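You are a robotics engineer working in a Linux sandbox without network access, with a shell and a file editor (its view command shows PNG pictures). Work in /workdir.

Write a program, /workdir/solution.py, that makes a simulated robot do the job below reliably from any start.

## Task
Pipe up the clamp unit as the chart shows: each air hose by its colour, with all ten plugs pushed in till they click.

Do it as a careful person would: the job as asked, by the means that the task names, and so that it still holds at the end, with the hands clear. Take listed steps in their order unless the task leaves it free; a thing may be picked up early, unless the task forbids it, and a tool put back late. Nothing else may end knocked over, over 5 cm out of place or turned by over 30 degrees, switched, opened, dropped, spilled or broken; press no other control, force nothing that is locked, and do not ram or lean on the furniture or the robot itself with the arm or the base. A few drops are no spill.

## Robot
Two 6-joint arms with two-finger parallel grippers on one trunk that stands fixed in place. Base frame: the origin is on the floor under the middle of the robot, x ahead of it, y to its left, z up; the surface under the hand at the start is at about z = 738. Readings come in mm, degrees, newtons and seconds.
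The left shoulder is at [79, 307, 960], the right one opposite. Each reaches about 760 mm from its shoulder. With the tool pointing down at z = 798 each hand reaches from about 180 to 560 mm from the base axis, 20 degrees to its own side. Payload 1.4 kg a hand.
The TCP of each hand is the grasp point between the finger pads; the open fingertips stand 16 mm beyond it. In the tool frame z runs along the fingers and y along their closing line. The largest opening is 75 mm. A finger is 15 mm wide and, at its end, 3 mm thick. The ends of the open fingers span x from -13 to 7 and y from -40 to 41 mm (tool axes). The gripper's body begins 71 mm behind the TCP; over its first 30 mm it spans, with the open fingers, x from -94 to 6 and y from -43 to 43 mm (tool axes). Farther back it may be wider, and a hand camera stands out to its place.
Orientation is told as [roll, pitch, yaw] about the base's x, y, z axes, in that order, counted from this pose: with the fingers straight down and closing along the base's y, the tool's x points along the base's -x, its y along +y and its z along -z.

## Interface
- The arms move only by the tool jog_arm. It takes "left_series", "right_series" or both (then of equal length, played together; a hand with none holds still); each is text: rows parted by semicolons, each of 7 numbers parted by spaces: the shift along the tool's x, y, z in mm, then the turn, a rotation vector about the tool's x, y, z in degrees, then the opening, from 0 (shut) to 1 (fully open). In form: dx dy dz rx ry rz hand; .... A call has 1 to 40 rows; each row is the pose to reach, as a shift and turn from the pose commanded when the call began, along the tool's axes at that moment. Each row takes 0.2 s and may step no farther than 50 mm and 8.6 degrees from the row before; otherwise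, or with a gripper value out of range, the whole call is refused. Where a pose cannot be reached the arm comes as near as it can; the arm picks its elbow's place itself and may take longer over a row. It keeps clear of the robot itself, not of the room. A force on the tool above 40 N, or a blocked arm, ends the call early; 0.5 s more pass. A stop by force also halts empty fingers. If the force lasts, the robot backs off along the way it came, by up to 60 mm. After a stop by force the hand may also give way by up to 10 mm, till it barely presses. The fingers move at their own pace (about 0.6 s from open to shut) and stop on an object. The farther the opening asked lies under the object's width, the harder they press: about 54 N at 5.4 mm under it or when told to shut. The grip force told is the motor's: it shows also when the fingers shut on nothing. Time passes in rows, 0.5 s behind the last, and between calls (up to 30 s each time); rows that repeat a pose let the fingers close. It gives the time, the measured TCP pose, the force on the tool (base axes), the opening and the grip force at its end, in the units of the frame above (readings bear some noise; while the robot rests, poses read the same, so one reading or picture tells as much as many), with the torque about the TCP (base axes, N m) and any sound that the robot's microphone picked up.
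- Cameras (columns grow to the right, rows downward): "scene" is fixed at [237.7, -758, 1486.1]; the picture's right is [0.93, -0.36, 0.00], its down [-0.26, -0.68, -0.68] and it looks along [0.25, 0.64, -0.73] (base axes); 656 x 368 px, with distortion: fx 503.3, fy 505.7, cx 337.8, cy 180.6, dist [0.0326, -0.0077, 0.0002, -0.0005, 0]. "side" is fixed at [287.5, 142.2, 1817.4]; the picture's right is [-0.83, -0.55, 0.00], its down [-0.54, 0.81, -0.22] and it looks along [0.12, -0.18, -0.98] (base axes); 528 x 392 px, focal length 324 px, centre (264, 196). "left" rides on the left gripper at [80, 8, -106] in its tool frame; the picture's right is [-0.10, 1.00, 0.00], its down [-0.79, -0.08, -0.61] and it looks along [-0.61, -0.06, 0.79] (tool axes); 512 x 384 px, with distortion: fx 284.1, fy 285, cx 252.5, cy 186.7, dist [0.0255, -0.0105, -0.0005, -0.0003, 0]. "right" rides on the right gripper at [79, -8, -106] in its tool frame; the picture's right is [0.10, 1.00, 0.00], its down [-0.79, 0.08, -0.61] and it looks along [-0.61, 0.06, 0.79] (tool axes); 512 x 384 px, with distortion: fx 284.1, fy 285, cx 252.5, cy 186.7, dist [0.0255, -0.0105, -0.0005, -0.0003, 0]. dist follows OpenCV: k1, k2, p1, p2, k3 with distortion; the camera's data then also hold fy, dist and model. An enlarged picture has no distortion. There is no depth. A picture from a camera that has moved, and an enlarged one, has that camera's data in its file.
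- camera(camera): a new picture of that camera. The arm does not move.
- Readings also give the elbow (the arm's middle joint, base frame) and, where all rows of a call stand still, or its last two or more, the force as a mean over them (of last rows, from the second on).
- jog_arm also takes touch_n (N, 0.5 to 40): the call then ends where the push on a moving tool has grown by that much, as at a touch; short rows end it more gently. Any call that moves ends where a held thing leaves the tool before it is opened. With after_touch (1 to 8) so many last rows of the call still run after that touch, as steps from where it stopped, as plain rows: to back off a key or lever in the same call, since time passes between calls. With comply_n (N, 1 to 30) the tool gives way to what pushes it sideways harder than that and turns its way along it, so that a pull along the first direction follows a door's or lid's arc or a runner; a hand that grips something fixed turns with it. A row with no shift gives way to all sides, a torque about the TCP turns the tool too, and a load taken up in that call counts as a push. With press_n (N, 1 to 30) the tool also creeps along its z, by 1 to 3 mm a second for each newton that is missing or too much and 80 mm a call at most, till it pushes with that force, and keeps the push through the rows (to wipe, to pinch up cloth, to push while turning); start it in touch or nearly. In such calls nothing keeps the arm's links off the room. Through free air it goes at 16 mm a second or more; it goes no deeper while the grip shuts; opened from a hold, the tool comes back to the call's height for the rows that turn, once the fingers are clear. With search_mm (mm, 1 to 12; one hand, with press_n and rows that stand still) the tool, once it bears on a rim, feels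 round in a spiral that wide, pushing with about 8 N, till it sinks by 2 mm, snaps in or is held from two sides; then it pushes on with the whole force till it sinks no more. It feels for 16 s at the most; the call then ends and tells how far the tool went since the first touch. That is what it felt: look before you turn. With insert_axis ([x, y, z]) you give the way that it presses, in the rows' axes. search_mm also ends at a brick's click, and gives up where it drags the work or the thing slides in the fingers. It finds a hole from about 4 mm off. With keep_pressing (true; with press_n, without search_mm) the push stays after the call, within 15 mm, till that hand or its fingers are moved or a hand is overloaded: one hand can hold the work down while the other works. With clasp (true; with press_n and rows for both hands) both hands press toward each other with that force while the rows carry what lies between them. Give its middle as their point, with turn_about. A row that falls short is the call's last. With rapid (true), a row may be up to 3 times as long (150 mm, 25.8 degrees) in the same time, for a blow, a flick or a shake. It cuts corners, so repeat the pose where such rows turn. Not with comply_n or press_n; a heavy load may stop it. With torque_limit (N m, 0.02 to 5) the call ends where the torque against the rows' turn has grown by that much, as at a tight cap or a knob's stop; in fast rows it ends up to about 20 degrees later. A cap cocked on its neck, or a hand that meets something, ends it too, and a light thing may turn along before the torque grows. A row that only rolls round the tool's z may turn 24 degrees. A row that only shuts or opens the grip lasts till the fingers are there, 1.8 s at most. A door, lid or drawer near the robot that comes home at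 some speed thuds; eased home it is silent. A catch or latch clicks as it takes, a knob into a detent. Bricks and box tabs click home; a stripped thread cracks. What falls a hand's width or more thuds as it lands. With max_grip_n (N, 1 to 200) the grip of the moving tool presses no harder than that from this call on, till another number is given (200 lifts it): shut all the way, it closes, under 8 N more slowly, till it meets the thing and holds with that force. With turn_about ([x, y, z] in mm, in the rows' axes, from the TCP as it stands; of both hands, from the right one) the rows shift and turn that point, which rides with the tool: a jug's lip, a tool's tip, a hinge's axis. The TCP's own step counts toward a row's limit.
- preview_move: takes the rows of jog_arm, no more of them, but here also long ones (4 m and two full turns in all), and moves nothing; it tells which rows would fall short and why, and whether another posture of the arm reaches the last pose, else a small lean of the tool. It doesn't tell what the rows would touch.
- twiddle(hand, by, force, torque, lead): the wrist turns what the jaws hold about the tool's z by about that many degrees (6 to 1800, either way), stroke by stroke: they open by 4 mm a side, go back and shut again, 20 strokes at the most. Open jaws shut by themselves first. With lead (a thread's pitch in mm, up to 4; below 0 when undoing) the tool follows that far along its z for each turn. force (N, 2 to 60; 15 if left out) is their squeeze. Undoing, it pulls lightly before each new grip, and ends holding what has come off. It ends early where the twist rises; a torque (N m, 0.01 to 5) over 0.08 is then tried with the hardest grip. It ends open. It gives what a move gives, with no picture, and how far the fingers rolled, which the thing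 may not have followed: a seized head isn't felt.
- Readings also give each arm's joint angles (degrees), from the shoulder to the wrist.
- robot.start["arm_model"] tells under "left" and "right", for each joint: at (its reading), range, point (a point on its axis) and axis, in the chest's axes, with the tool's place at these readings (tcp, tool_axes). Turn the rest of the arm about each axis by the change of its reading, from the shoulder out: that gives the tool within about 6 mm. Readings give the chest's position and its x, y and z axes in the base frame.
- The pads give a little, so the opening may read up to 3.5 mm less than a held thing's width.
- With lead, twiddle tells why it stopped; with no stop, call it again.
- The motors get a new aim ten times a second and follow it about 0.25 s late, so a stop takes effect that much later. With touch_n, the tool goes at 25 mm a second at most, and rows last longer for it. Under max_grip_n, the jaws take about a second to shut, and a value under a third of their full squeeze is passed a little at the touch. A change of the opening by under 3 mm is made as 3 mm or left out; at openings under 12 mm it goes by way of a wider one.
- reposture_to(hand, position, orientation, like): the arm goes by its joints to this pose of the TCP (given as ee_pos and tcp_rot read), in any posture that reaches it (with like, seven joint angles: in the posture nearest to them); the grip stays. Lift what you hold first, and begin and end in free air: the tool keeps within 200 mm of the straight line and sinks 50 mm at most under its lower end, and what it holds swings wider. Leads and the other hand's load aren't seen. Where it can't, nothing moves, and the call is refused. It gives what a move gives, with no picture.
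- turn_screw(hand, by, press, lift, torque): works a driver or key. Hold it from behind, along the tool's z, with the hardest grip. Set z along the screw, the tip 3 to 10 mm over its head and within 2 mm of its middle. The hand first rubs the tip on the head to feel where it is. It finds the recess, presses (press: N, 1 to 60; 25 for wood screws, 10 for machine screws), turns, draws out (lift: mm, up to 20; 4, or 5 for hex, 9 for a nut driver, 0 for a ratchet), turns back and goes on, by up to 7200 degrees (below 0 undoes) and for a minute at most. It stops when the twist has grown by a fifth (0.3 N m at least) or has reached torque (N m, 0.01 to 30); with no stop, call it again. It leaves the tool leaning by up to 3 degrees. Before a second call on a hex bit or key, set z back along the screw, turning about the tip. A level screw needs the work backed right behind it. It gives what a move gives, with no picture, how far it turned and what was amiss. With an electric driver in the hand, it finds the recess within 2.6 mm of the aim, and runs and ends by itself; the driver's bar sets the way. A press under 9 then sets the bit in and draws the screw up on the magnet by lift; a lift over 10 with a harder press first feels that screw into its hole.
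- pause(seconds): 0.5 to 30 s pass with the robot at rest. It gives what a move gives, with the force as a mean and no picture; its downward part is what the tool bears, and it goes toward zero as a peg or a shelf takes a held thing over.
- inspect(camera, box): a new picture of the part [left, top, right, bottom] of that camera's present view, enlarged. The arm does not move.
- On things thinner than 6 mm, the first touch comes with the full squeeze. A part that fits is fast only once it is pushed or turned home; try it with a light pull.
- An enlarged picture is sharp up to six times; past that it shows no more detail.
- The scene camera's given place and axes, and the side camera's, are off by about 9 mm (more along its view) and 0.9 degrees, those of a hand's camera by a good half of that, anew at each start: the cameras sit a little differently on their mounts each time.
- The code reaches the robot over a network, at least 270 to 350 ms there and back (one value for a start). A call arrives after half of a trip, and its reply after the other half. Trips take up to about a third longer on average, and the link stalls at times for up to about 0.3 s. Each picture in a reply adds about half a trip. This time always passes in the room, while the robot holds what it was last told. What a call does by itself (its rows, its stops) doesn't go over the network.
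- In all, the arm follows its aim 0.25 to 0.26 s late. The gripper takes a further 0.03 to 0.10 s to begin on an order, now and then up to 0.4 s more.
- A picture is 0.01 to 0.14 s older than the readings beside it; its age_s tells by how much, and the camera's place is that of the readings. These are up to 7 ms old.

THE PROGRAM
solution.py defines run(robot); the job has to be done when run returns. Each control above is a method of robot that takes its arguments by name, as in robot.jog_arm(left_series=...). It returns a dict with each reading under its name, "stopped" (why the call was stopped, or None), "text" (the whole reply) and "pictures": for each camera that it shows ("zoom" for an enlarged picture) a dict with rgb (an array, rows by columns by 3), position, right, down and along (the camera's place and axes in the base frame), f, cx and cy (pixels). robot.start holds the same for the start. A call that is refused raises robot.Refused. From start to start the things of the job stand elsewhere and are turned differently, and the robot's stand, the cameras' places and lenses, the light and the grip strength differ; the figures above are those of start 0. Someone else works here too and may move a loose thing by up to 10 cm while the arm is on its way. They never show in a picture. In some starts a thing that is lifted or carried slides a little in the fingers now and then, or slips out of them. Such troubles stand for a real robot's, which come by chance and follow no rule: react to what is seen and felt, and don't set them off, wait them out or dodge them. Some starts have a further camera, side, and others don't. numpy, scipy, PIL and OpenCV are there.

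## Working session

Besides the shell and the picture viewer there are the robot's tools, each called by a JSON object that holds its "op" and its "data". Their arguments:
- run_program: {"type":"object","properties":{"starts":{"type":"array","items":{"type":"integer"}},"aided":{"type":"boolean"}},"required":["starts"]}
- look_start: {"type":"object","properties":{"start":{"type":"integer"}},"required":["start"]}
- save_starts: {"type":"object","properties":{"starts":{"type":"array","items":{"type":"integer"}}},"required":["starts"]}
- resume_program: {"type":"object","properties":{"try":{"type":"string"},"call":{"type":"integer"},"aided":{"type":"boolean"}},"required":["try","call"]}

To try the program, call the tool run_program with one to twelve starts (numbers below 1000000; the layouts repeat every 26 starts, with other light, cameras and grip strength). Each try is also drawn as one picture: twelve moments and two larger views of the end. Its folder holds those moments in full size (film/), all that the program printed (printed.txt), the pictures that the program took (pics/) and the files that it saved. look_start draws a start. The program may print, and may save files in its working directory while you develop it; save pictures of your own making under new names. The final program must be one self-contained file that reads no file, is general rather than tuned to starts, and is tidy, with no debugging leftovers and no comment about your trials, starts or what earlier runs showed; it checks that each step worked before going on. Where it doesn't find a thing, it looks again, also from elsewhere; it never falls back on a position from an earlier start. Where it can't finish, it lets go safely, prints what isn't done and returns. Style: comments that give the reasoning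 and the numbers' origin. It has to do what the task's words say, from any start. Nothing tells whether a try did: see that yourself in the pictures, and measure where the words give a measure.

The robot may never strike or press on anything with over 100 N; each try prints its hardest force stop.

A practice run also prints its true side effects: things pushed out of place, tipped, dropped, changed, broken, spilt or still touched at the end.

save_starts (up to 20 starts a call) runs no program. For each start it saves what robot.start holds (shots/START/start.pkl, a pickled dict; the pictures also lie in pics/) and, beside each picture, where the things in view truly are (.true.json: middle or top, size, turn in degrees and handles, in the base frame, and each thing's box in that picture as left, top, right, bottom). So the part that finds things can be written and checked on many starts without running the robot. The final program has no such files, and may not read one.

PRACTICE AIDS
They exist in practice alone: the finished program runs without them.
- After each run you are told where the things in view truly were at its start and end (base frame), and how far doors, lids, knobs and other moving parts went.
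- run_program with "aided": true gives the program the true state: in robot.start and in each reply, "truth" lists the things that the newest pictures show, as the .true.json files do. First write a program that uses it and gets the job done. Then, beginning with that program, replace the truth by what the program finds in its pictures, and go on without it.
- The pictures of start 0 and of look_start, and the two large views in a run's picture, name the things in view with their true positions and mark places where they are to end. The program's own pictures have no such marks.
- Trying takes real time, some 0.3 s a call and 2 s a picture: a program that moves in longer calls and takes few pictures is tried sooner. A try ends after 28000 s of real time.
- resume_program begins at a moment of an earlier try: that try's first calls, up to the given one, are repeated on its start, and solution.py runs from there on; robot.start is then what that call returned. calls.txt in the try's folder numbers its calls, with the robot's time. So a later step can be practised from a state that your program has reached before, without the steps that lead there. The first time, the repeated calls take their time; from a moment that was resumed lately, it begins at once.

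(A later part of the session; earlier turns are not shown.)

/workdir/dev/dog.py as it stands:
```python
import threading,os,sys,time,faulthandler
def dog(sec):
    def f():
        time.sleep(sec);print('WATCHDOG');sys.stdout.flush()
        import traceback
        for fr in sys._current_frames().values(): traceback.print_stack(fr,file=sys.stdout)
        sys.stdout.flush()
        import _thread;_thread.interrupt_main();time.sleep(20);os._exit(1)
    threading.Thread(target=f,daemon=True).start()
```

```bash
cd /workdir; ls; ls src dev; wc -l src/*.py; cat build.py; cat dev/harness.py
```

```text
build.py
dev
mont.py
pics
runs
shots
solution.py
src
start0
v
dev:
V.pkl
__pycache__
armfit.py
armfit2.py
armfit3.py
ba0.py
ba1.pkl
ba1.py
ba2.pkl
ba2.py
boards.pkl
cal.pkl
cams.pkl
carve.npy
core.py
core_old.py
dog.py
ed.py
film.py
films.py
fit2.log
fit2.pkl
grasps.py
harness.py
kin.py
pl_far.pkl
pl_near.pkl
px.pkl
rig.py
seq.py
show.py
sol_full.py
sum.py
t.py
t_balls.py
t_black.py
t_board.py
t_boards.py
t_cal.py
t_carve.py
t_carve2.py
t_corner.py
t_em.py
t_em2.py
t_fit2.py
t_fit3.py
t_g.py
t_hang.py
t_land.py
t_order.py
t_park.py
t_plan.py
t_plug.py
t_port.py
t_px.py
t_room.py
t_self.py
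t_self2.py
t_self3.py
t_shape.py
t_side.py
t_top.py
t_touch.py
tops.py
tr.sh
util.py

src:
a_head.py
b_kin.py
c_view.py
d_plug.py
e_arm.py
f_world.py
g_plan.py
h_job.py
    94 src/a_head.py
    69 src/b_kin.py
   183 src/c_view.py
   278 src/d_plug.py
   212 src/e_arm.py
   274 src/f_world.py
   266 src/g_plan.py
   636 src/h_job.py
  2012 total
import glob
open('/workdir/dev/core.py','w').write(''.join(open(f).read() for f in sorted(glob.glob('/workdir/src/?_*.py'))).rstrip()+'\n')
"""Wraps the robot: logs calls, pictures and truth for offline work."""
import pickle,time,traceback,sys,numpy as np,copy,cv2
import core
from core import *
from dog import dog
np.set_printoptions(precision=1,suppress=True,linewidth=200)
PH=[];CALLS=[];STATE={'t':0,'n':0,'truth':None,'tag':'','job':None}
LOG=open('trace.txt','w',buffering=1)
def log(*a):print('%3d %5.0f'%(STATE['n'],STATE['t']),*a,file=LOG)
def both(*a):log('##',*a)
core.print=both
class Wrap:
    def __init__(s,r):s.r=r;s.start=r.start;s.Refused=r.Refused
    def __getattr__(s,n):
        f=getattr(s.r,n)
        def g(**k):
            if time.time()>STATE['end']:raise KeyboardInterrupt('time is up')
            STATE['n']+=1
            try:o=f(**k)
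            except s.r.Refused as e:both('  !REFUSED',n,str(e)[:200]);raise
            STATE['t']=o.get('time_s',STATE['t'])
            STATE['last']=o
            if o.get('pictures'):STATE['truth']=o.get('truth')
            x={a:b for a,b in o.items() if (a in('stopped','heard') or 'out of reach' in a) and b}
            if x:(log if x=={'heard':'snap'} else both)('  !call %d %s'%(STATE['n'],n),str(x)[:260])
            return o
        return g
def caller():
    f=sys._getframe(2);n=[]
    while f and len(n)<3:
        if f.f_code.co_filename.endswith('core.py') and f.f_code.co_name!='photo':n.append(f.f_code.co_name)
        f=f.f_back
    return '<'.join(n)
def hook(obj,name):
    def deco(g):
        f=getattr(obj,name)
        setattr(obj,name,lambda *a,**k:g(f,*a,**k))
    return deco
@hook(core.Camera,'photo')
def _(f,cam,*a,**k):
    v=f(cam,*a,**k);d=dict(view=View(None,v.f,v.centre,v.p,v.R),side=cam.name,truth=STATE['truth'],call=STATE['n'],t=STATE['t'],tag=STATE['tag'] or caller(),fits=[])
    for arm in STATE['job'].arms:
        if arm.side==cam.name:d.update(q=arm.q.copy(),cmd=arm.command.copy(),tool=arm.pose(),x=arm.model.x.copy(),width=arm.width,force=arm.force)
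    PH.append(d);return v
@hook(core.Job,'__init__')
def _(f,job,*a):STATE['job']=job;f(job,*a)
@hook(core,'fine_fit')
def _(f,view,plug,*a,**k):
    o=f(view,plug,*a,**k);PH[-1]['fits'].append(('plug',view.p,view.R,o.p.copy(),o.R.copy(),o.score,o.colour));return o
@hook(core,'find_port')
def _(f,view,e,*a):
    o=f(view,e,*a);PH[-1]['fits'].append(('port',view.p,view.R,o[0],np.eye(3),o[1],''));STATE['found']=o[1];return o
def tilt(p):return 'p%s tilt %.0f az %.0f s%.2f'%(p.p,angle_between(p.axis,UP),np.degrees(np.arctan2(-p.axis[1],-p.axis[0])),p.score)
@hook(core.Job,'check_hold')
def _(f,job,arm,*a):
    o=f(job,arm,*a);h=o[0];log('   hold #%d'%(len(PH)-1),(h.at(GRIP_HEIGHT)-GRIP_POINT)@frame_round(h.axis,-UP),'slant %.1f y %.1f s%.2f w%.1f'%(np.degrees(np.arctan2(-h.axis[0],-h.axis[2])),np.degrees(h.axis[1]),h.score,arm.width));return o
@hook(core.Job,'sight_port')
def _(f,job,arm,held,port,*a):
    o=f(job,arm,held,port,*a);h,m=o[:2];p,R=arm.pose();w=h.out_of(p,R);m=m+w.at(TIP);B=frame_round(UP,R[:,2])
    log('   port',(m-port_top(port))@B,'f%.2f TIP'%STATE['found'],(w.at(TIP)-m)@B,'lean',np.degrees(w.axis@B)[:2],'F',arm.force@arm.model.axes@B);return o
@hook(core.Job,'look_closely')
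def _(f,job,arm,plug,*a):
    o=f(job,arm,plug,*a);log('   look #%d'%(len(PH)-1),tilt(plug),'in tool',(lambda h:(h.at(GRIP_HEIGHT)-GRIP_POINT)@frame_round(h.axis,-UP))(plug.into(*arm.pose())));return o
@hook(core.Arm,'play')
def _(f,arm,c,*a,**k):
    o=f(arm,c,*a,**k);CALLS.append(dict(n=STATE['n'],side=arm.side,cmd=np.array(c),q=arm.q.copy(),F=arm.force,tag=caller()))
    return o
@hook(core.Job,'press')
def _(f,job,arm,held,force):
    o=f(job,arm,held,force);w=held.out_of(*arm.pose());log('   press %.0f'%force,o,'F',arm.force,'tip z %.1f lean %.1f'%(w.at(TIP)[2]-PORT_TOP,angle_between(w.axis,UP)));return o
@hook(core.Job,'take')
def _(f,job,*a):
    snap(job,'take');return f(job,*a)
@hook(core.Arm,'creep')
def _(f,arm,t,*a,**k):
    q=arm.q+t;o=f(arm,t,*a,**k);log('   creep',t,'err',arm.pose()[0]-arm.model.tool(q)[0]);return o
@hook(core.Arm,'move')
def _(f,arm,w,*a,**k):
    o=f(arm,w,*a,**k);log('   move',caller(),len(w),arm.side[0],arm.q.round(),arm.pose()[0].round(),'err',arm.pose()[0]-arm.model.tool(w[-1])[0]);return o
@hook(core.Job,'survey')
def _(f,job,cs,*a,**k):
    f(job,cs,*a,**k)
    for c in cs:log(' survey',c,[tilt(p) for p in job.loose[c]])
@hook(core.Job,'choose')
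def _(f,job,*a):
    snap(job,'choose');STATE.setdefault('jobs',[]).append(freeze(job));o=f(job,*a);g=getattr(o,'grasp',o)
    g and log(' choose cost %.0f/%.0f op %.0f'%(o.cost,g.cost,getattr(g,'opening',0)),getattr(g,'spot',''),g.q.reshape(-1,6)[:2][-1].round(),g.place.round(),'' if g is o else tilt(g.hold.out_of(*g.arm.model.tool(o.q))),{k:v for k,v in job.burdens.items() if v});return o
@hook(core.Job,'raise_hose')
def _(f,job,*a):
    f(job,*a);snap(job,'raised')
@hook(core.Job,'carry')
def _(f,job,*a):
    o=f(job,*a);snap(job,'carried');return o
def snap(job,tag):
    if job.watchers and STATE.get('film',1):STATE['tag']='film '+tag;job.watchers[0].photo(np.array([110,0,60.]),480);STATE['tag']=''
def freeze(job):
    d={k:copy.deepcopy(v) for k,v in job.__dict__.items() if k not in('robot','arms','watchers','workers','setbacks')};d['setbacks']=[]
    d['n']=STATE['n'];d['armstate']=[(a.side,a.q.copy(),a in getattr(job,'workers',[])) for a in job.arms];return d
def guard(robot,f,sec):
    dog(sec+150);STATE['end']=time.time()+sec;t0=time.process_time();t1=time.time();keep={}
    try:f(Wrap(robot),keep)
    except BaseException:both(traceback.format_exc()[-900:] if time.time()<STATE['end'] else 'TIME UP');print(traceback.format_exc()[-80:].strip())
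    job=STATE['job']
    for a in job.arms:
        keep[a.side]=a.model;a.model.sightings=[(s[0],None,*s[2:4]) for s in a.model.sightings]
    keep['jobs']=STATE.get('jobs',[])+[freeze(job)];keep['calls']=CALLS
    for p in PH:p['view'].rgb=None
    pickle.dump((PH,keep),open('log.pkl','wb'))
    print('seated %d sim %.0f cpu %.0f real %.0f pics %d'%(len(job.seated),STATE['t'],time.process_time()-t0,time.time()-t1,len(PH)))

def revive(robot,run,call):
    ph,K=pickle.load(open('/workdir/runs/%s/log.pkl'%run,'rb'))
    STATE['n']=call;job=core.Job(robot)
    d=[j for j in K['jobs'] if j['n']<=call+1][-1]
    job.__dict__.update({k:v for k,v in d.items() if k not in('sounds','n','armstate')})
    for a in job.arms:
        a.model=K[a.side]
        if a.width<20:a.opening=0
    job.workers=[a for a,x in zip(job.arms,d['armstate']) if x[2]]
    for name in('scene','side'):
        v=[p['view'] for p in ph if p['side']==name and 'pose_watchers' not in p['tag']]
        if v:c=core.Camera(robot,name);c.p,c.R=v[-1].p,v[-1].R;job.watchers.append(c)
    return job
```

```bash
cd /workdir; cat src/a_head.py src/b_kin.py src/e_arm.py
```

```text
"""Pipe up the clamp unit: five air hoses, ten push-in plugs.

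Each arm first calibrates its joints and its hand camera against the labels and
port holes of the unit. All further work is done in the unit's own frame. A plug
is taken from the side, so that the hand camera sees its nipple in profile; it is
measured in the fingers, set into its port by eye and pushed until it snaps in.

Lengths are in mm, angles in degrees and forces in N, unless a comment says otherwise.
"""
import contextlib
import copy
import functools
import itertools

import cv2
import numpy as np
from scipy.linalg import block_diag
from scipy.optimize import least_squares
from scipy.spatial.transform import Rotation

# ---------------------------------------------------------------------------
# The unit. Its frame has the origin on the table under port P, x away from the
# robot, y to the left and z up. The sizes were measured by photogrammetry.
# ---------------------------------------------------------------------------
PORTS = {"1": (0, 92), "2": (0, 46), "P": (0, 0), "3": (0, -46), "4": (0, -92),
         "CLAMP A": (75, 235), "CLAMP B": (75, 135), "OUT": (87, 35),
         "FEED A": (75, -135), "FEED B": (75, -235)}
PORT_TOP, BLOCK_TOP, PLATE_TOP = 38.3, 25.1, 4.1
KNOB = (82, -36, 35.6)

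# What the chart says, the port of the back row first.
CHART = {"black": ("OUT", "P"), "red": ("CLAMP B", "2"), "blue": ("CLAMP A", "1"),
         "yellow": ("FEED A", "3"), "green": ("FEED B", "4")}

# White labels: centre, then half the size along x and y.
LABELS = ([((-27, y, BLOCK_TOP), (8.5, 8)) for y in (92, 46, 0, -46, -92)]
          + [((52.5, y, BLOCK_TOP), (8.5, 8)) for y in (235, 135, -135, -235)]
          + [((64.5, 35, BLOCK_TOP), (8.5, 15))]
          + [((17, y, PLATE_TOP), (10, 35)) for y in (195, -195)])
HOLE_RADIUS = 4.3

UP = np.array([0.0, 0.0, 1.0])


def port_top(name):
    return np.array([*PORTS[name], PORT_TOP])


# ---------------------------------------------------------------------------
# Small geometry. Everything takes stacks of vectors or matrices as well.
# ---------------------------------------------------------------------------
def norm(v):
    return np.linalg.norm(v, axis=-1)


def unit(v):
    v = np.asarray(v, float)
    return v / np.maximum(norm(v), 1e-9)[..., None]


def apply(R, v):
    return np.einsum("...ij,...j->...i", R, v)


def turn(vector):
    """Rotation matrix of a rotation vector in degrees."""
    vector = np.asarray(vector, float)
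    flat = Rotation.from_rotvec(vector.reshape(-1, 3), degrees=True).as_matrix()
    return flat.reshape(vector.shape + (3,))


def turn_vector(R):
    return Rotation.from_matrix(R).as_rotvec(degrees=True)


def about(axis, angle):
    """Rotation matrix about the coordinate axis 0, 1 or 2; the angle is in radians."""
    c, s = np.cos(angle), np.sin(angle)
    i, j = (axis + 1) % 3, (axis + 2) % 3
    R = np.zeros(np.shape(angle) + (3, 3))
    R[..., axis, axis] = 1
    R[..., i, i], R[..., i, j], R[..., j, i], R[..., j, j] = c, -s, s, c
    return R


def angle_between(a, b):
    return np.degrees(np.arccos(np.clip(np.sum(unit(a) * unit(b), -1), -1, 1)))


def grid(*axes):
    """All combinations of the given values, one flat array for each axis."""
    return [a.ravel().astype(float) for a in np.meshgrid(*axes, indexing="ij")]


# ---------------------------------------------------------------------------
# Kinematics in the base frame. The lengths and ranges are those of arm_model.
# ---------------------------------------------------------------------------
BASE_AXIS = np.array([60.0, -300.0, 960.2])        # right arm; the left one is its mirror image
SHOULDER, UPPER_ARM, FOREARM, WRIST = 20.0, 264.0, np.array([-60.0, 0, 245.0]), 74.2
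HAND = np.array([44.0, 0, 166.1])
JOINT_LOW = np.array([-148, -88, 2, -88, 2, -118.0])
JOINT_HIGH = np.array([173, 118, 175, 88, 178, 118.0])
TOOL_DOWN = np.diag([-1.0, 1.0, -1.0])              # the tool's axes at roll = pitch = yaw = 0


def forward(sign, q):
    """TCP, tool axes, and a point on and the direction of each joint's axis.

    sign is 1 for the right arm and -1 for the left one."""
    a = np.moveaxis(np.radians(q), -1, 0)
    R1 = about(2, sign * a[0])
    R2, R3, R4 = (R1 @ about(1, angle) for angle in np.cumsum(a[1:4], 0))
    R5 = R4 @ about(0, sign * (a[4] - np.pi / 2))
    R6 = R5 @ about(2, sign * a[5])
    base = np.broadcast_to(BASE_AXIS * [1, sign, 1], R1.shape[:-1])
    shoulder = base + SHOULDER * R1[..., 0]
    elbow = shoulder + UPPER_ARM * R2[..., 2]
    wrist = elbow + R3 @ FOREARM
    knuckle = wrist + WRIST * R4[..., 2]
    points = np.stack([base, shoulder, elbow, wrist, knuckle, knuckle], -2)
    axes = np.stack([sign * R1[..., 2], R1[..., 1], R1[..., 1], R1[..., 1],
                     sign * R5[..., 0], sign * R6[..., 2]], -2)
    return knuckle + R6 @ HAND, R6, points, axes


def inverse(sign, p, R):
    """Joint angles with the elbow up; not a number where the pose is out of reach."""
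    w = p - R @ HAND - BASE_AXIS * [1, sign, 1]
    azimuth = np.arctan2(w[..., 1], w[..., 0])
    M = about(2, -azimuth) @ R
    pitch = np.arctan2(M[..., 0, 2], M[..., 2, 2]) % (2 * np.pi)
    swing = -np.arcsin(np.clip(M[..., 1, 2], -1, 1))
    N = about(0, -swing) @ about(1, -pitch) @ M
    roll = np.arctan2(N[..., 1, 0], N[..., 0, 0])
    out = np.hypot(w[..., 0], w[..., 1]) - SHOULDER - WRIST * np.sin(pitch)
    high = w[..., 2] - WRIST * np.cos(pitch)
    fore, crook = norm(FOREARM), np.arctan2(-FOREARM[0], FOREARM[2])
    cosine = (out ** 2 + high ** 2 - UPPER_ARM ** 2 - fore ** 2) / (2 * UPPER_ARM * fore)
    bend = np.arccos(np.where(abs(cosine) <= 1, cosine, np.nan))
    lift = np.arctan2(out, high) - np.arctan2(fore * np.sin(bend), UPPER_ARM + fore * np.cos(bend))
    return np.degrees(np.stack([sign * azimuth, lift, bend + crook, pitch - lift - bend - crook,
                                sign * swing + np.pi / 2, sign * roll], -1))


def levers(sign, q, point):
    """How a point of the tool moves with each joint, in mm per radian (6 x 3)."""
    p, R, points, axes = forward(sign, q)
    return np.cross(axes, (p + R @ point)[..., None, :] - points)


def gravity_torque(sign, q):
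    """Torque of the arm's own weight at each joint in N m, from rough link masses in kg."""
    _, R, points, axes = forward(sign, q)
    shoulder, elbow, wrist, knuckle = (points[..., i, :] for i in range(1, 5))
    links = [(1.5, (shoulder + elbow) / 2), (1.0, (elbow + wrist) / 2), (0.5, knuckle),
             (0.4, knuckle + 35 * R[..., 2]), (0.7, knuckle + R @ np.array([12.0, 0, 95]))]
    torque = np.zeros(np.shape(q))
    for link, (mass, centre) in enumerate(links, 2):
        moment = np.cross(centre[..., None, :] - points, -9.81e-3 * mass * UP)
        torque[..., :link] += np.sum(moment * axes, -1)[..., :link]
    return torque


# ---------------------------------------------------------------------------
# An arm: its calibration and its motion.
# ---------------------------------------------------------------------------
class Trouble(Exception):
    """A step did not work out; the caller looks again and tries another way."""


class Calibration:
    """Ties an arm's joint readings and its camera to the unit's frame.

    The spreads and the droop below come from one common fit to many such calibrations."""

    # What is fitted, each with its spread: the unit's place and turn, the joints' zeros,
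    # and the camera's shift and turn on its mount.
    SPREAD = np.r_[300, 300, 15, 0.3, 0.25, 60, 0.01, 0.2, 0.25, 2.2, 1.4, 1.8, 4.5, 4.5, 4.5, 0.3, 0.4, 0.1]
    MIDDLE, LEAN = np.array([350.0, 0, 738]), turn([0, 1, 0])      # the table, as the readings have it
    DROOP_PER_TORQUE = np.array([0, 0.035, 0.025, 0.05, 0.25, 0])
    SLACK = np.array([0, 0.32, 0.06, 0.29, 0.08, 0])               # taken up by the arm's weight
    PLAY = np.array([0.19, 0.09, 0.12, 0.28, 0.3, 0.21])           # left to chance at each stop

    def __init__(self, sign, camera_place, camera_axes):
        self.sign, self.nominal = sign, (camera_place, camera_axes)
        self.sightings = []
        self.use(np.zeros(len(self.SPREAD)))

    def use(self, x):
        self.x = x
        self.origin, self.axes = self.MIDDLE + x[:3], self.LEAN @ turn([*x[3:5], 0]) @ turn(x[5] * UP)
        self.camera_place = self.nominal[0] + x[12:15]
        self.camera_axes = turn(x[15:18]) @ self.nominal[1]

    def place_unit(self, in_base, in_unit):
        """Set the unit's place roughly from one view that is posed in both frames."""
        axes = in_base.R @ in_unit.R.T
        sight = axes @ -in_unit.p
        origin = in_base.p + sight * (self.MIDDLE[2] - in_base.p[2]) / sight[2]
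        self.use(np.r_[origin - self.MIDDLE, 0, 0, np.degrees(np.arctan2(axes[1, 0], axes[0, 0])), self.x[6:]])

    def joint_error(self, q):
        torque = gravity_torque(self.sign, q)
        return self.x[6:12] + self.DROOP_PER_TORQUE * torque + self.SLACK * np.tanh(torque / 0.2)

    def to_unit(self, points):
        return (points - self.origin) @ self.axes

    def shoulder(self):
        return self.to_unit(BASE_AXIS * [1, self.sign, 1])

    def tool(self, q):
        p, R, _, _ = forward(self.sign, q + self.joint_error(q))
        return self.to_unit(p), self.axes.T @ R

    def camera(self, q):
        p, R = self.tool(q)
        return p + R @ self.camera_place, R @ self.camera_axes

    def joints(self, p, R):
        """The readings at which the tool truly has this pose."""
        q = inverse(self.sign, p @ self.axes.T + self.origin, self.axes @ R)
        return q - self.joint_error(q - self.x[6:12])

    def add(self, q, view, points, pixels):
        """Take in that these points of the unit were seen at these pixels, and fit anew."""
        # A mark is found to 0.15 pixels; the play of the joints moves all marks of a view together.
        nudged = np.array([view.moved(*self.camera(q + nudge)).project(points).ravel()
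                           for nudge in [np.zeros(6), *np.diag(self.PLAY)]])
        play = nudged[1:] - nudged[0]
        weight = np.linalg.inv(np.linalg.cholesky(0.15 ** 2 * np.eye(pixels.size) + play.T @ play))
        self.sightings.append((q, view, points, pixels, weight))
        postures = np.array([sighting[0] for sighting in self.sightings])

        def residual(x):
            self.use(x)
            misses = [w @ (v.moved(p, R).project(marks) - seen).ravel()
                      for (_, v, marks, seen, w), p, R in zip(self.sightings, *self.camera(postures))]
            return np.concatenate([*misses, x / self.SPREAD])

        x = least_squares(residual, self.x, x_scale=self.SPREAD, max_nfev=10).x
        self.use(least_squares(residual, x, x_scale=self.SPREAD, loss="soft_l1", f_scale=2.5, max_nfev=15).x)


# Measured on the arms: a joint's torque in N m for each degree that the command leads it, the
# leads at which friction lets it turn backwards and forwards, and how exactly it then stops.
STIFFNESS = np.radians([80, 80, 80, 10, 10, 10])
LEADS = np.array([[-0.3, -1.65, -1.1, -0.95, -0.8, -0.7], [0.3, 1.2, 0.65, 1.05, 0.95, 0.7]])
SCATTER = np.array([0.1, 0.2, 0.25, 0.2, 0.15, 0.15])
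RUN_UP = 0.8                                        # a joint that breaks loose jumps by about half of this
FULL_OPENING = 75.0


class Arm:
    """Drives one arm by joint angles and keeps track of the pose last commanded."""

    def __init__(self, robot, side, sounds):
        self.robot, self.side, self.sounds = robot, side, sounds
        self.sign = 1 if side == "right" else -1
        self.read(robot.start)
        self.camera = Camera(robot, side)
        p, R = forward(self.sign, self.q)[:2]
        self.model = Calibration(self.sign, (self.camera.p - p) @ R, R.T @ self.camera.R)
        self.opening = min(self.width, FULL_OPENING)
        self.leads = LEADS.copy()
        self.resync()

    def read(self, reply):
        # The third joint angle is a dummy. The others are rounded, which the TCP's place makes up for.
        told = np.delete(np.array(reply[self.side + "_joint angles"], float), 2)
        rest = reply[self.side + "_ee_pos"] - forward(self.sign, told)[0]
        self.q = told + np.degrees(rest @ np.linalg.pinv(levers(self.sign, told, np.zeros(3)), 0.1))
        self.width = reply[self.side + "_grip_width"]
        self.force = np.array(reply[self.side + "_wrist_force"], float)
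        self.sounds.update(sound for sound in ("snap", "pop") if sound in str(reply.get("heard")))

    def resync(self):
        """Rows count from the commanded pose, which is never told: so command the present one."""
        self.command = self.q.copy()
        p, R = forward(self.sign, self.command)[:2]
        angles = Rotation.from_matrix(R @ TOOL_DOWN).as_euler("xyz", degrees=True)
        try:
            self.read(self.robot.reposture_to(hand=self.side, position=p.tolist(), orientation=angles.tolist(),
                                              like=np.insert(self.command, 2, 0).tolist()))
        except self.robot.Refused:
            pass                                    # then the measured pose is the best guess

    def pose(self):
        return self.model.tool(self.q)

    def series(self, commands):
        p0, R0 = forward(self.sign, self.command)[:2]
        p, R = forward(self.sign, np.array(commands))[:2]
        rows = np.c_[(p - p0) @ R0, turn_vector(R0.T @ R), np.full(len(p), self.opening / FULL_OPENING)]
        return {self.side + "_series": "; ".join(" ".join("%.3f" % value for value in row) for row in rows)}

    def play(self, commands, **options):
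        """Send one row for each set of joint angles. False if the robot cut them short."""
        for first in range(0, len(commands), 40):
            part = commands[first:first + 40]
            try:
                reply = self.robot.jog_arm(**self.series(part), **options)
            except self.robot.Refused:
                return False
            self.read(reply)
            self.command = part[-1]
            if reply["stopped"] or "out of reach" in reply["text"]:
                self.resync()
                return False
        return True

    def spaced(self, waypoints, pace=1.0):
        """Rows through the waypoints, each within the 50 mm and 8.6 degrees that a row may take."""
        rows, last = [], self.command
        for q in waypoints:
            p, R = forward(self.sign, np.linspace(last, q, 11))[:2]
            steps = max(norm(np.diff(p, axis=0)).max() / 45,
                        norm(turn_vector(R[1:] @ R[:-1].transpose(0, 2, 1))).max() / 8)
            rows += list(np.linspace(last, q, int(10 * steps / pace) + 2)[1:])
            last = q
        return rows

    def lead(self, way=0.0):
        """The leads that turn the joints this way (-1 or 1), or leave them to their friction (0)."""
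        return self.leads.mean(0) + way * (self.leads[1] - self.leads[0]) / 2

    def move(self, waypoints, pace=1.0):
        """Go through joint waypoints, and wait three rows for the joints to come to rest."""
        commands, last = [], self.q
        for q in waypoints:
            lead = self.lead(0.9 * np.clip((q - last) / 0.3, -1, 1))
            commands += [last + 0.05 * (q - last) + lead, q + lead]
            last = q
        return self.play(self.spaced(commands, pace) + 3 * commands[-1:])

    def creep(self, turns, free=True):
        """Turn some joints by a little. One that has less than RUN_UP to go first backs off upwards."""
        downwards = np.where(levers(self.sign, self.q, np.zeros(3))[:, 2] > 1, -1, 1)
        short = (abs(turns) < RUN_UP) & (turns != 0)
        way = np.where(short, downwards, np.sign(turns))
        goal = self.q + turns
        start = np.where(short, goal - way * RUN_UP, self.q)
        back = 2 * [start + self.lead(-way * short)]
        forth = list(np.linspace(start, goal, 4) + self.lead(way))
        if self.play(self.spaced(back + forth) + 3 * forth[-1:]) and free:
            self.leads += 0.4 * np.clip(goal - self.q, -0.5, 0.5) * [way < 0, way > 0]
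            self.leads = np.clip(self.leads, LEADS - 0.6, LEADS + 0.6)

    def sweeps(self, point):
        """For a degree of each joint: the shift of this point of the tool, then its turn, in the unit's frame."""
        axes = forward(self.sign, self.q)[3]
        return np.c_[np.radians(levers(self.sign, self.q, point)) @ self.model.axes, axes @ self.model.axes]

    def steer(self, point, change, gauges):
        """Shift and turn the tool about a point of it, using those few joints that will leave the least error.

        Each row of gauges is a direction of change divided by the error that can be borne in it."""
        effect, wanted = self.sweeps(point) @ gauges.T, gauges @ change
        options = []
        for used in itertools.product((0, 1), repeat=6):
            part = effect * np.c_[list(used)]
            turns = np.linalg.solve(part @ part.T + 0.01 * np.eye(6), part @ wanted) * used
            error = np.sum((turns @ part - wanted) ** 2) + np.sum((SCATTER[:, None] * part) ** 2) + 0.01 * turns @ turns
            options.append((error, turns))
        self.creep(min(options[1:], key=lambda option: option[0])[1])

    def grip(self, opening, lead=0.0, **options):
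        self.opening = opening
        return self.play(self.spaced(5 * [self.q + lead + self.lead(np.clip(4 * lead, -1, 1))]), **options)

    def photo(self, target=None, span=None):
        self.camera.p, self.camera.R = self.model.camera(self.q)
        return self.camera.photo(target, span)
```

```bash
cd /workdir; cat src/f_world.py
```

```text
# ---------------------------------------------------------------------------
# What stands in the way, and paths round it.
# ---------------------------------------------------------------------------
# Boxes in the unit's frame, as lowest and highest corner.
FIXTURES = np.array([
    [[-95, -405, -300], [700, 1500, 0]],            # the tables
    [[-50, -295, 0], [118, 295, PLATE_TOP]],
    [[-40, -146, 0], [20, 146, BLOCK_TOP]],         # manifold and its coils
    [[54, -58, 0], [108, 58, BLOCK_TOP]],           # regulator
    [[42, 118, 0], [95, 280, BLOCK_TOP]],           # clamp cylinder
    [[42, -280, 0], [95, -118, BLOCK_TOP]],         # feed cylinder
    [[-900, -1200, -300], [700, -590, 110]],        # the lathe to the right: bed
    [[300, -1200, -300], [900, -490, 420]],         # and headstock
    [[55, 475, 0], [300, 900, 55]],                 # parts on the table to the left
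    [[300, 560, 0], [700, 1100, 300]],              # and their chart
], float)
CHART_FOOT, CHART_NORMAL, CHART_HALF_WIDTH, CHART_HEIGHT = 345.0, unit([-0.83, 0, 0.56]), 225.0, 265.0
# The robot's own deck and trunk, in the base frame.
OWN_BODY = np.array([[[-300, -427, 792], [150, 427, 851]], [[-300, -100, 792], [-15, 100, 1600]]], float)
BODY_GAP = 14.0                                     # the robot refuses to come nearer to itself


def hand_balls(opening):
    """Balls (x, y, z, radius) that fill the hand, in the tool frame; carved from pictures of it.

    A finger is a triangular plate, whose long back edge runs beside the hose of a held plug."""
    balls = [(-44, 0, -115, 30), (-74, 0, -104, 17), (-82, 0, -80, 12), (-6, 0, -80, 12),
             (15, 0, -123, 8), (45, 0, -123, 8)]
    for side in (-1, 1):
        balls += [(x, side * (opening / 2 + r - 1.5), z, r) for x, z, r in (
            (-3, -30, 10), (2, -5, 6.5), (4, 13, 3), (-3.5, 13, 3), (-12.5, 6, 3.5), (-22, -2.5, 5),
            (-32, -13, 6.5), (-43, -24.5, 8), (-56, -36.5, 10), (-71, -49, 11.5), (-83, -60, 13))]
        balls += [(x, side * 31, z, 12) for x, z in ((-6, -62), (-44, -62), (-6, -82), (-82, -80))]
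    return np.array(balls, float)


def box_distance(points, boxes):
    outside = np.maximum(boxes[..., 0, :] - points, points - boxes[..., 1, :])
    return norm(np.maximum(outside, 0)) + np.minimum(outside.max(-1), 0)


def ball_distance(points, balls):
    """From each point to the nearest of the balls."""
    if len(balls) == 0:
        return np.full(points.shape[:-1], 1e3)
    flat, centres = points.reshape(-1, 3).astype(np.float32), balls[:, :3].astype(np.float32)
    squares = (flat ** 2).sum(1)[:, None] - 2 * flat @ centres.T + (centres ** 2).sum(1)
    return (np.sqrt(np.maximum(squares, 0)) - balls[:, 3].astype(np.float32)).min(1).reshape(points.shape[:-1])


def as_balls(points, radius):
    points = np.reshape(points, (-1, 3))
    return np.c_[points, np.full(len(points), radius)]


def arm_balls(arm, q, opening):
    """Centres (base frame) and radii of balls that fill the arm from the elbow on."""
    p, R, points, axes = forward(arm.sign, q)
    elbow, wrist, knuckle = (points[..., i, :] for i in (2, 3, 4))
    camera = arm.model.camera_place - 13 * arm.model.camera_axes[:, 2]
    hand = np.vstack([hand_balls(opening), [*camera, 17]])
    links = [(knuckle, 36), (knuckle - 58 * arm.sign * axes[..., 4, :], 40), (wrist, 48), (elbow, 55)]
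    links += [(wrist + k * (elbow - wrist), 45) for k in (0.25, 0.5, 0.75)]
    centres = np.concatenate([p[..., None, :] + hand[:, :3] @ np.swapaxes(R, -1, -2),
                              np.stack([centre for centre, _ in links], -2)], -2)
    return centres, np.r_[hand[:, 3], [radius for _, radius in links]]


def self_clearance(arm, q, opening=30.0):
    """How far a commanded posture is from those that the robot refuses, in mm; 3 mm count as a degree."""
    centres, radii = arm_balls(arm, q, opening)
    post = np.hypot(centres[..., 0] - BASE_AXIS[0], abs(centres[..., 1]) + BASE_AXIS[1]) - 45
    post = np.maximum(post, centres[..., 2] - 1010)
    body = (np.minimum(box_distance(centres[..., None, :], OWN_BODY).min(-1), post) - radii).min(-1) - BODY_GAP
    return np.minimum(body, 3 * np.minimum(q - JOINT_LOW, JOINT_HIGH - q).min(-1))


def fixture_distance(points):
    chart = np.maximum((points - [CHART_FOOT, 0, 0]) @ CHART_NORMAL,
                       np.maximum(abs(points[..., 1]) - CHART_HALF_WIDTH, points[..., 2] - CHART_HEIGHT))
    boxes = box_distance(points.astype(np.float32)[..., None, :], FIXTURES.astype(np.float32)).min(-1)
    return np.minimum(boxes, chart)


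class Obstacles:
    """The surroundings of one arm. Hard things must be kept clear of; soft ones (hoses) should be."""

    def __init__(self, arm, other, hard, own, strangers, setbacks):
        self.arm, self.setbacks = arm, setbacks
        centres, radii = arm_balls(other, other.q, FULL_OPENING)
        upper_arm = np.linspace(*forward(other.sign, other.q)[2][1:3], 4)
        self.hard = np.vstack([as_balls([port_top(name) - 9 * UP for name in PORTS], 11),
                               as_balls(KNOB - 14 * UP, 18),
                               np.c_[arm.model.to_unit(centres), radii + 30][radii > 8],
                               as_balls(arm.model.to_unit(np.vstack([upper_arm, centres[radii < 5]])), 60), *hard])
        self.strangers = np.vstack([np.zeros((0, 4)), *strangers])      # the hoses other than the one in hand
        self.soft = np.vstack([self.strangers, *own])

    def without_own(self):
        """The same, once the hose in hand has been lifted away."""
        then = copy.copy(self)
        then.soft = self.strangers
        return then

    def ball_gaps(self, q, opening, load=None):
        """For each posture and each ball of the arm: the gaps to hard things, to soft things and to the table.

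        load holds further balls in the tool frame."""
        model = self.arm.model
        centres, radii = arm_balls(self.arm, q + model.joint_error(q), opening)
        centres = model.to_unit(centres)
        if load is not None:
            p, R = model.tool(q)
            centres = np.concatenate([centres, p[..., None, :] + load[:, :3] @ np.swapaxes(R, -1, -2)], -2)
            radii = np.r_[radii, load[:, 3]]
        hard = np.minimum(fixture_distance(centres), ball_distance(centres, self.hard)) - radii
        return hard, ball_distance(centres, self.soft) - radii, centres[..., 2] - radii

    def gaps(self, q, opening, load=None):
        return [gap.min(-1) for gap in self.ball_gaps(q, opening, load)[:2]]

    def unease(self, q, opening):
        """A cost for working in each posture: from tight room, a hidden plug and joints near their stops."""
        cost = np.full(len(q), np.inf)
        valid = in_range(q, 2.5)
        q = q[valid]
        sight = as_balls(np.linspace(self.arm.model.camera_place, 0, 9)[1:-1], 0)
        hard, soft, height = self.ball_gaps(q, opening, sight)
        in_sight = np.minimum(hard, soft)[:, -len(sight):].min(1)
        hard, soft, height = (each[:, :-len(sight)] for each in (hard, soft, height))
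        firmness = np.interp(height, (20, 80), (15, 3))                     # only a hose in the air can give way
        bulk = np.interp(arm_balls(self.arm, q[:1], opening)[1], (5, 12), (0.1, 1))     # the fingertips are steered by eye
        own = self_clearance(self.arm, q, opening)
        stops = np.minimum(q - JOINT_LOW - [0, 0, 22, 0, 0, 0], JOINT_HIGH - q)    # the elbow is straight at 14
        cost[valid] = ((np.maximum(0, 10 - hard) ** 2 @ bulk) / 8 + 1e3 * np.maximum(0, -hard.min(1))
                       + np.clip(3 - soft, 0, 20).sum(1) + (firmness * np.clip(-soft, 0, 30)).max(1)
                       + 3 * np.clip(7 - in_sight, 0, 12)
                       + (np.maximum(0, 12 - stops) ** 2).sum(1) / 5
                       + np.maximum(0, 25 - own) ** 2 / 20 + 1e3 * np.maximum(0, 5 - own))
        return cost

    def nearly(self, p, R):
        """An easy posture in free air that comes near this pose."""
        noise = np.random.default_rng(0).normal(size=(600, 6)) * np.linspace(0, 1.5, 600)[:, None]
        q = self.arm.model.joints(p + 30 * noise[:, :3], turn(10 * noise[:, 3:]) @ R)
        cost = self.unease(q, OPENING) + 5 * norm(noise) ** 2
        if cost.min() > IMPOSSIBLE:
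            raise Trouble("no room for the %s arm to lift the hose" % self.arm.side)
        return q[cost.argmin()]

    def bad_luck(self, place, sides):
        """A cost for coming at a place from these sides, if that has gone wrong before."""
        return sum(20 + 40 * np.exp(-(angle_between(sides, side) / 20) ** 2)
                   for arm, where, side in self.setbacks if arm is self.arm and norm(where - place) < 25)

    def path(self, start, goal, opening, load=None, extra_cost=None):
        """Joint waypoints from start to goal, the straight way bent at two places as needed."""
        arm, rng = self.arm, np.random.default_rng(0)
        ends = np.array([start, goal])
        end_hard, end_soft = self.gaps(ends, opening, load)
        end_self = self_clearance(arm, ends, opening)
        p, R = arm.model.tool(np.linspace(start, goal, 4))
        blend = np.stack([np.interp(np.linspace(0, 3, 25), range(4), row) for row in np.eye(4)], 1)

        def judge(bends):
            corners = np.concatenate([np.broadcast_to(start, (len(bends), 1, 6)), bends,
                                      np.broadcast_to(goal, (len(bends), 1, 6))], 1)
            q = blend @ corners
            hard, soft = self.gaps(q, opening, load)
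            own = self_clearance(arm, q, opening)
            places, axes = arm.model.tool(q)
            steps = norm(np.diff(places, axis=1)) + 1.5 * abs(np.diff(q, axis=1)).max(-1)
            # Friction takes the hand up to 20 mm off its path, so that much room is wanted.
            crowding = (np.maximum(0, 28 - hard) ** 2 / 25 + np.maximum(0, 22 - soft) ** 2 / 60
                        + np.maximum(0, 18 - own) ** 2 / 20)
            if extra_cost is not None:
                crowding = crowding + extra_cost(places, axes)
            cost = (steps * (1 + (crowding[:, 1:] + crowding[:, :-1]) / 2)).sum(1)
            breach = (np.maximum(0, min(8, end_hard.min() - 1) - hard.min(1))
                      + np.maximum(0, min(4, end_self.min() - 1) - own.min(1)))
            return cost + 1e4 * (breach > 0) + 1e3 * breach, breach, cost / steps.sum(1).clip(1)

        straight = np.linspace(start, goal, 4)[1:3]
        _, breach, excess = judge(straight[None])
        if breach[0] == 0 and excess[0] < 1.2:
            return [goal]
        seeds = [straight] + [arm.model.joints(p[pair] + lift * UP, R[pair])
                              for lift in (0, 40, 90, 150) for pair in ([1, 2], [0, 3], [0, 2], [1, 3])]
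        bends = np.array([seed for seed in seeds if np.isfinite(seed).all()])
        for scatter in (14, 10, 7, 5, 3):
            best = bends[np.argsort(judge(bends)[0])[:5]]
            noise = rng.normal(size=(9, *best.shape)) * 0.6 + rng.normal(size=(9, len(best), 1, 6)) * 0.8
            bends = np.concatenate([best, *(best + scatter * noise * [0.6, 0.7, 0.9, 1.3, 1.3, 1.3])])
        cost, breach, _ = judge(bends)
        if breach[cost.argmin()] > 0:
            raise Trouble("no free way for the %s arm" % arm.side)
        return [*bends[cost.argmin()], goal]


def in_range(q, margin):
    return np.all((q > JOINT_LOW + margin) & (q < JOINT_HIGH - margin), -1)


def viewpoints(obstacles, target, distances):
    """Free postures with the target in the part of the picture above the fingers, and their sight lines."""
    model = obstacles.arm.model
    roll, pitch, yaw, distance = grid(range(-45, 46, 15), range(-60, 46, 15), range(-180, 180, 20), distances)
    R = Rotation.from_euler("xyz", np.c_[roll, pitch, yaw], degrees=True).as_matrix() @ TOOL_DOWN
    sight = R @ model.camera_axes @ unit([0, -0.35, 1])
    q = model.joints(target - distance[:, None] * sight - R @ model.camera_place, R)
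    keep = in_range(q, 5) & (sight[:, 2] < -0.3)
    q, sight = q[keep], sight[keep]
    hard, soft = obstacles.gaps(q, 10.0)
    keep = (hard > 30) & (soft > 15) & (self_clearance(obstacles.arm, q) > 14)
    return q[keep], sight[keep]


def count_marks(arm, q):
    """How many of the unit's marks the hand camera would see well from each posture."""
    marks = np.array([centre for centre, _ in LABELS] + [port_top(name) for name in PORTS])
    p, R = arm.model.camera(q)
    sight = unit(marks - p[:, None])
    local = sight @ R
    right, down = np.moveaxis(local[..., :2] / np.maximum(local[..., 2:], 0.01), -1, 0)
    clear_of_hand = down < np.minimum(0.3, 1.3 * abs(right) - 0.25)
    return np.sum((abs(right) < 0.78) & (down > -0.55) & clear_of_hand & (sight[..., 2] < -0.55), 1)


def hose_curve(a, b):
    """Points along the hose between two plugs: a Bezier curve of the hose's length."""
    t = np.linspace(0, 1, 41)[:, None]
    handle = np.linspace(10, 300, 30)[:, None, None]
    curves = (a.at(HOSE_END) * (1 + 2 * t) * (1 - t) ** 2 + b.at(HOSE_END) * (3 - 2 * t) * t ** 2
              + 3 * handle * t * (1 - t) * (a.axis * (1 - t) + b.axis * t))
    curves[..., 2] = np.maximum(curves[..., 2], HOSE_RADIUS)
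    return curves[abs(norm(np.diff(curves, axis=1)).sum(1) - HOSE_LENGTH).argmin()]


def trace_hose(view, colour, curve):
    """Shift the points of a guessed curve sideways onto the smoothest line of the hose's colour."""
    offsets = np.arange(-60, 61, 2.0)
    points = curve[:, None] + offsets[:, None] * unit(np.cross(UP, np.gradient(curve, axis=0)))[:, None]
    pixels = view.project(points)
    gain = lookup(blur(tint(view, colour), 1), pixels) * view.shows(pixels) - abs(offsets) / 600
    bends = (offsets[:, None] - offsets) ** 2 / 80
    total, links = -offsets ** 2 / 20, []
    for row in gain[1:]:
        links.append((total - bends).argmax(1))
        total = (total - bends).max(1) + row
    chosen = [(total - offsets ** 2 / 20).argmax()]
    for link in links[::-1]:
        chosen.append(link[chosen[-1]])
    return points[np.arange(len(curve)), chosen[::-1]]


def lies_under(view, colour, hose, other):
    """Whether a hose loses its colour where the other crosses it. Each is given by its two plugs and its curve."""
    def middle_line(a, b, curve, start):
        corners = np.vstack([a.at(np.linspace(start, HOSE_END, 6)), curve, b.at(np.linspace(HOSE_END, start, 6))])
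        return view.project(np.linspace(corners[:-1], corners[1:], 8).reshape(-1, 3))

    line, across = middle_line(*hose, BODY + 3), middle_line(*other, TIP)
    crossing = line[norm(line[:, None] - across).min(1) < 2 * view.f / norm(hose[0].p - view.p)]
    return len(crossing) > 0 and np.percentile(lookup(tint(view, colour), crossing), 30) < 0.5


def plug_balls(plug):
    return np.c_[plug.at(np.array([-21, -6, 1, 8, 20])), [4, 9, 9, 9, 5]]


def seated_plug(colour, port):
    return Plug(colour, port_top(port) - COLLAR * UP, np.eye(3))
```

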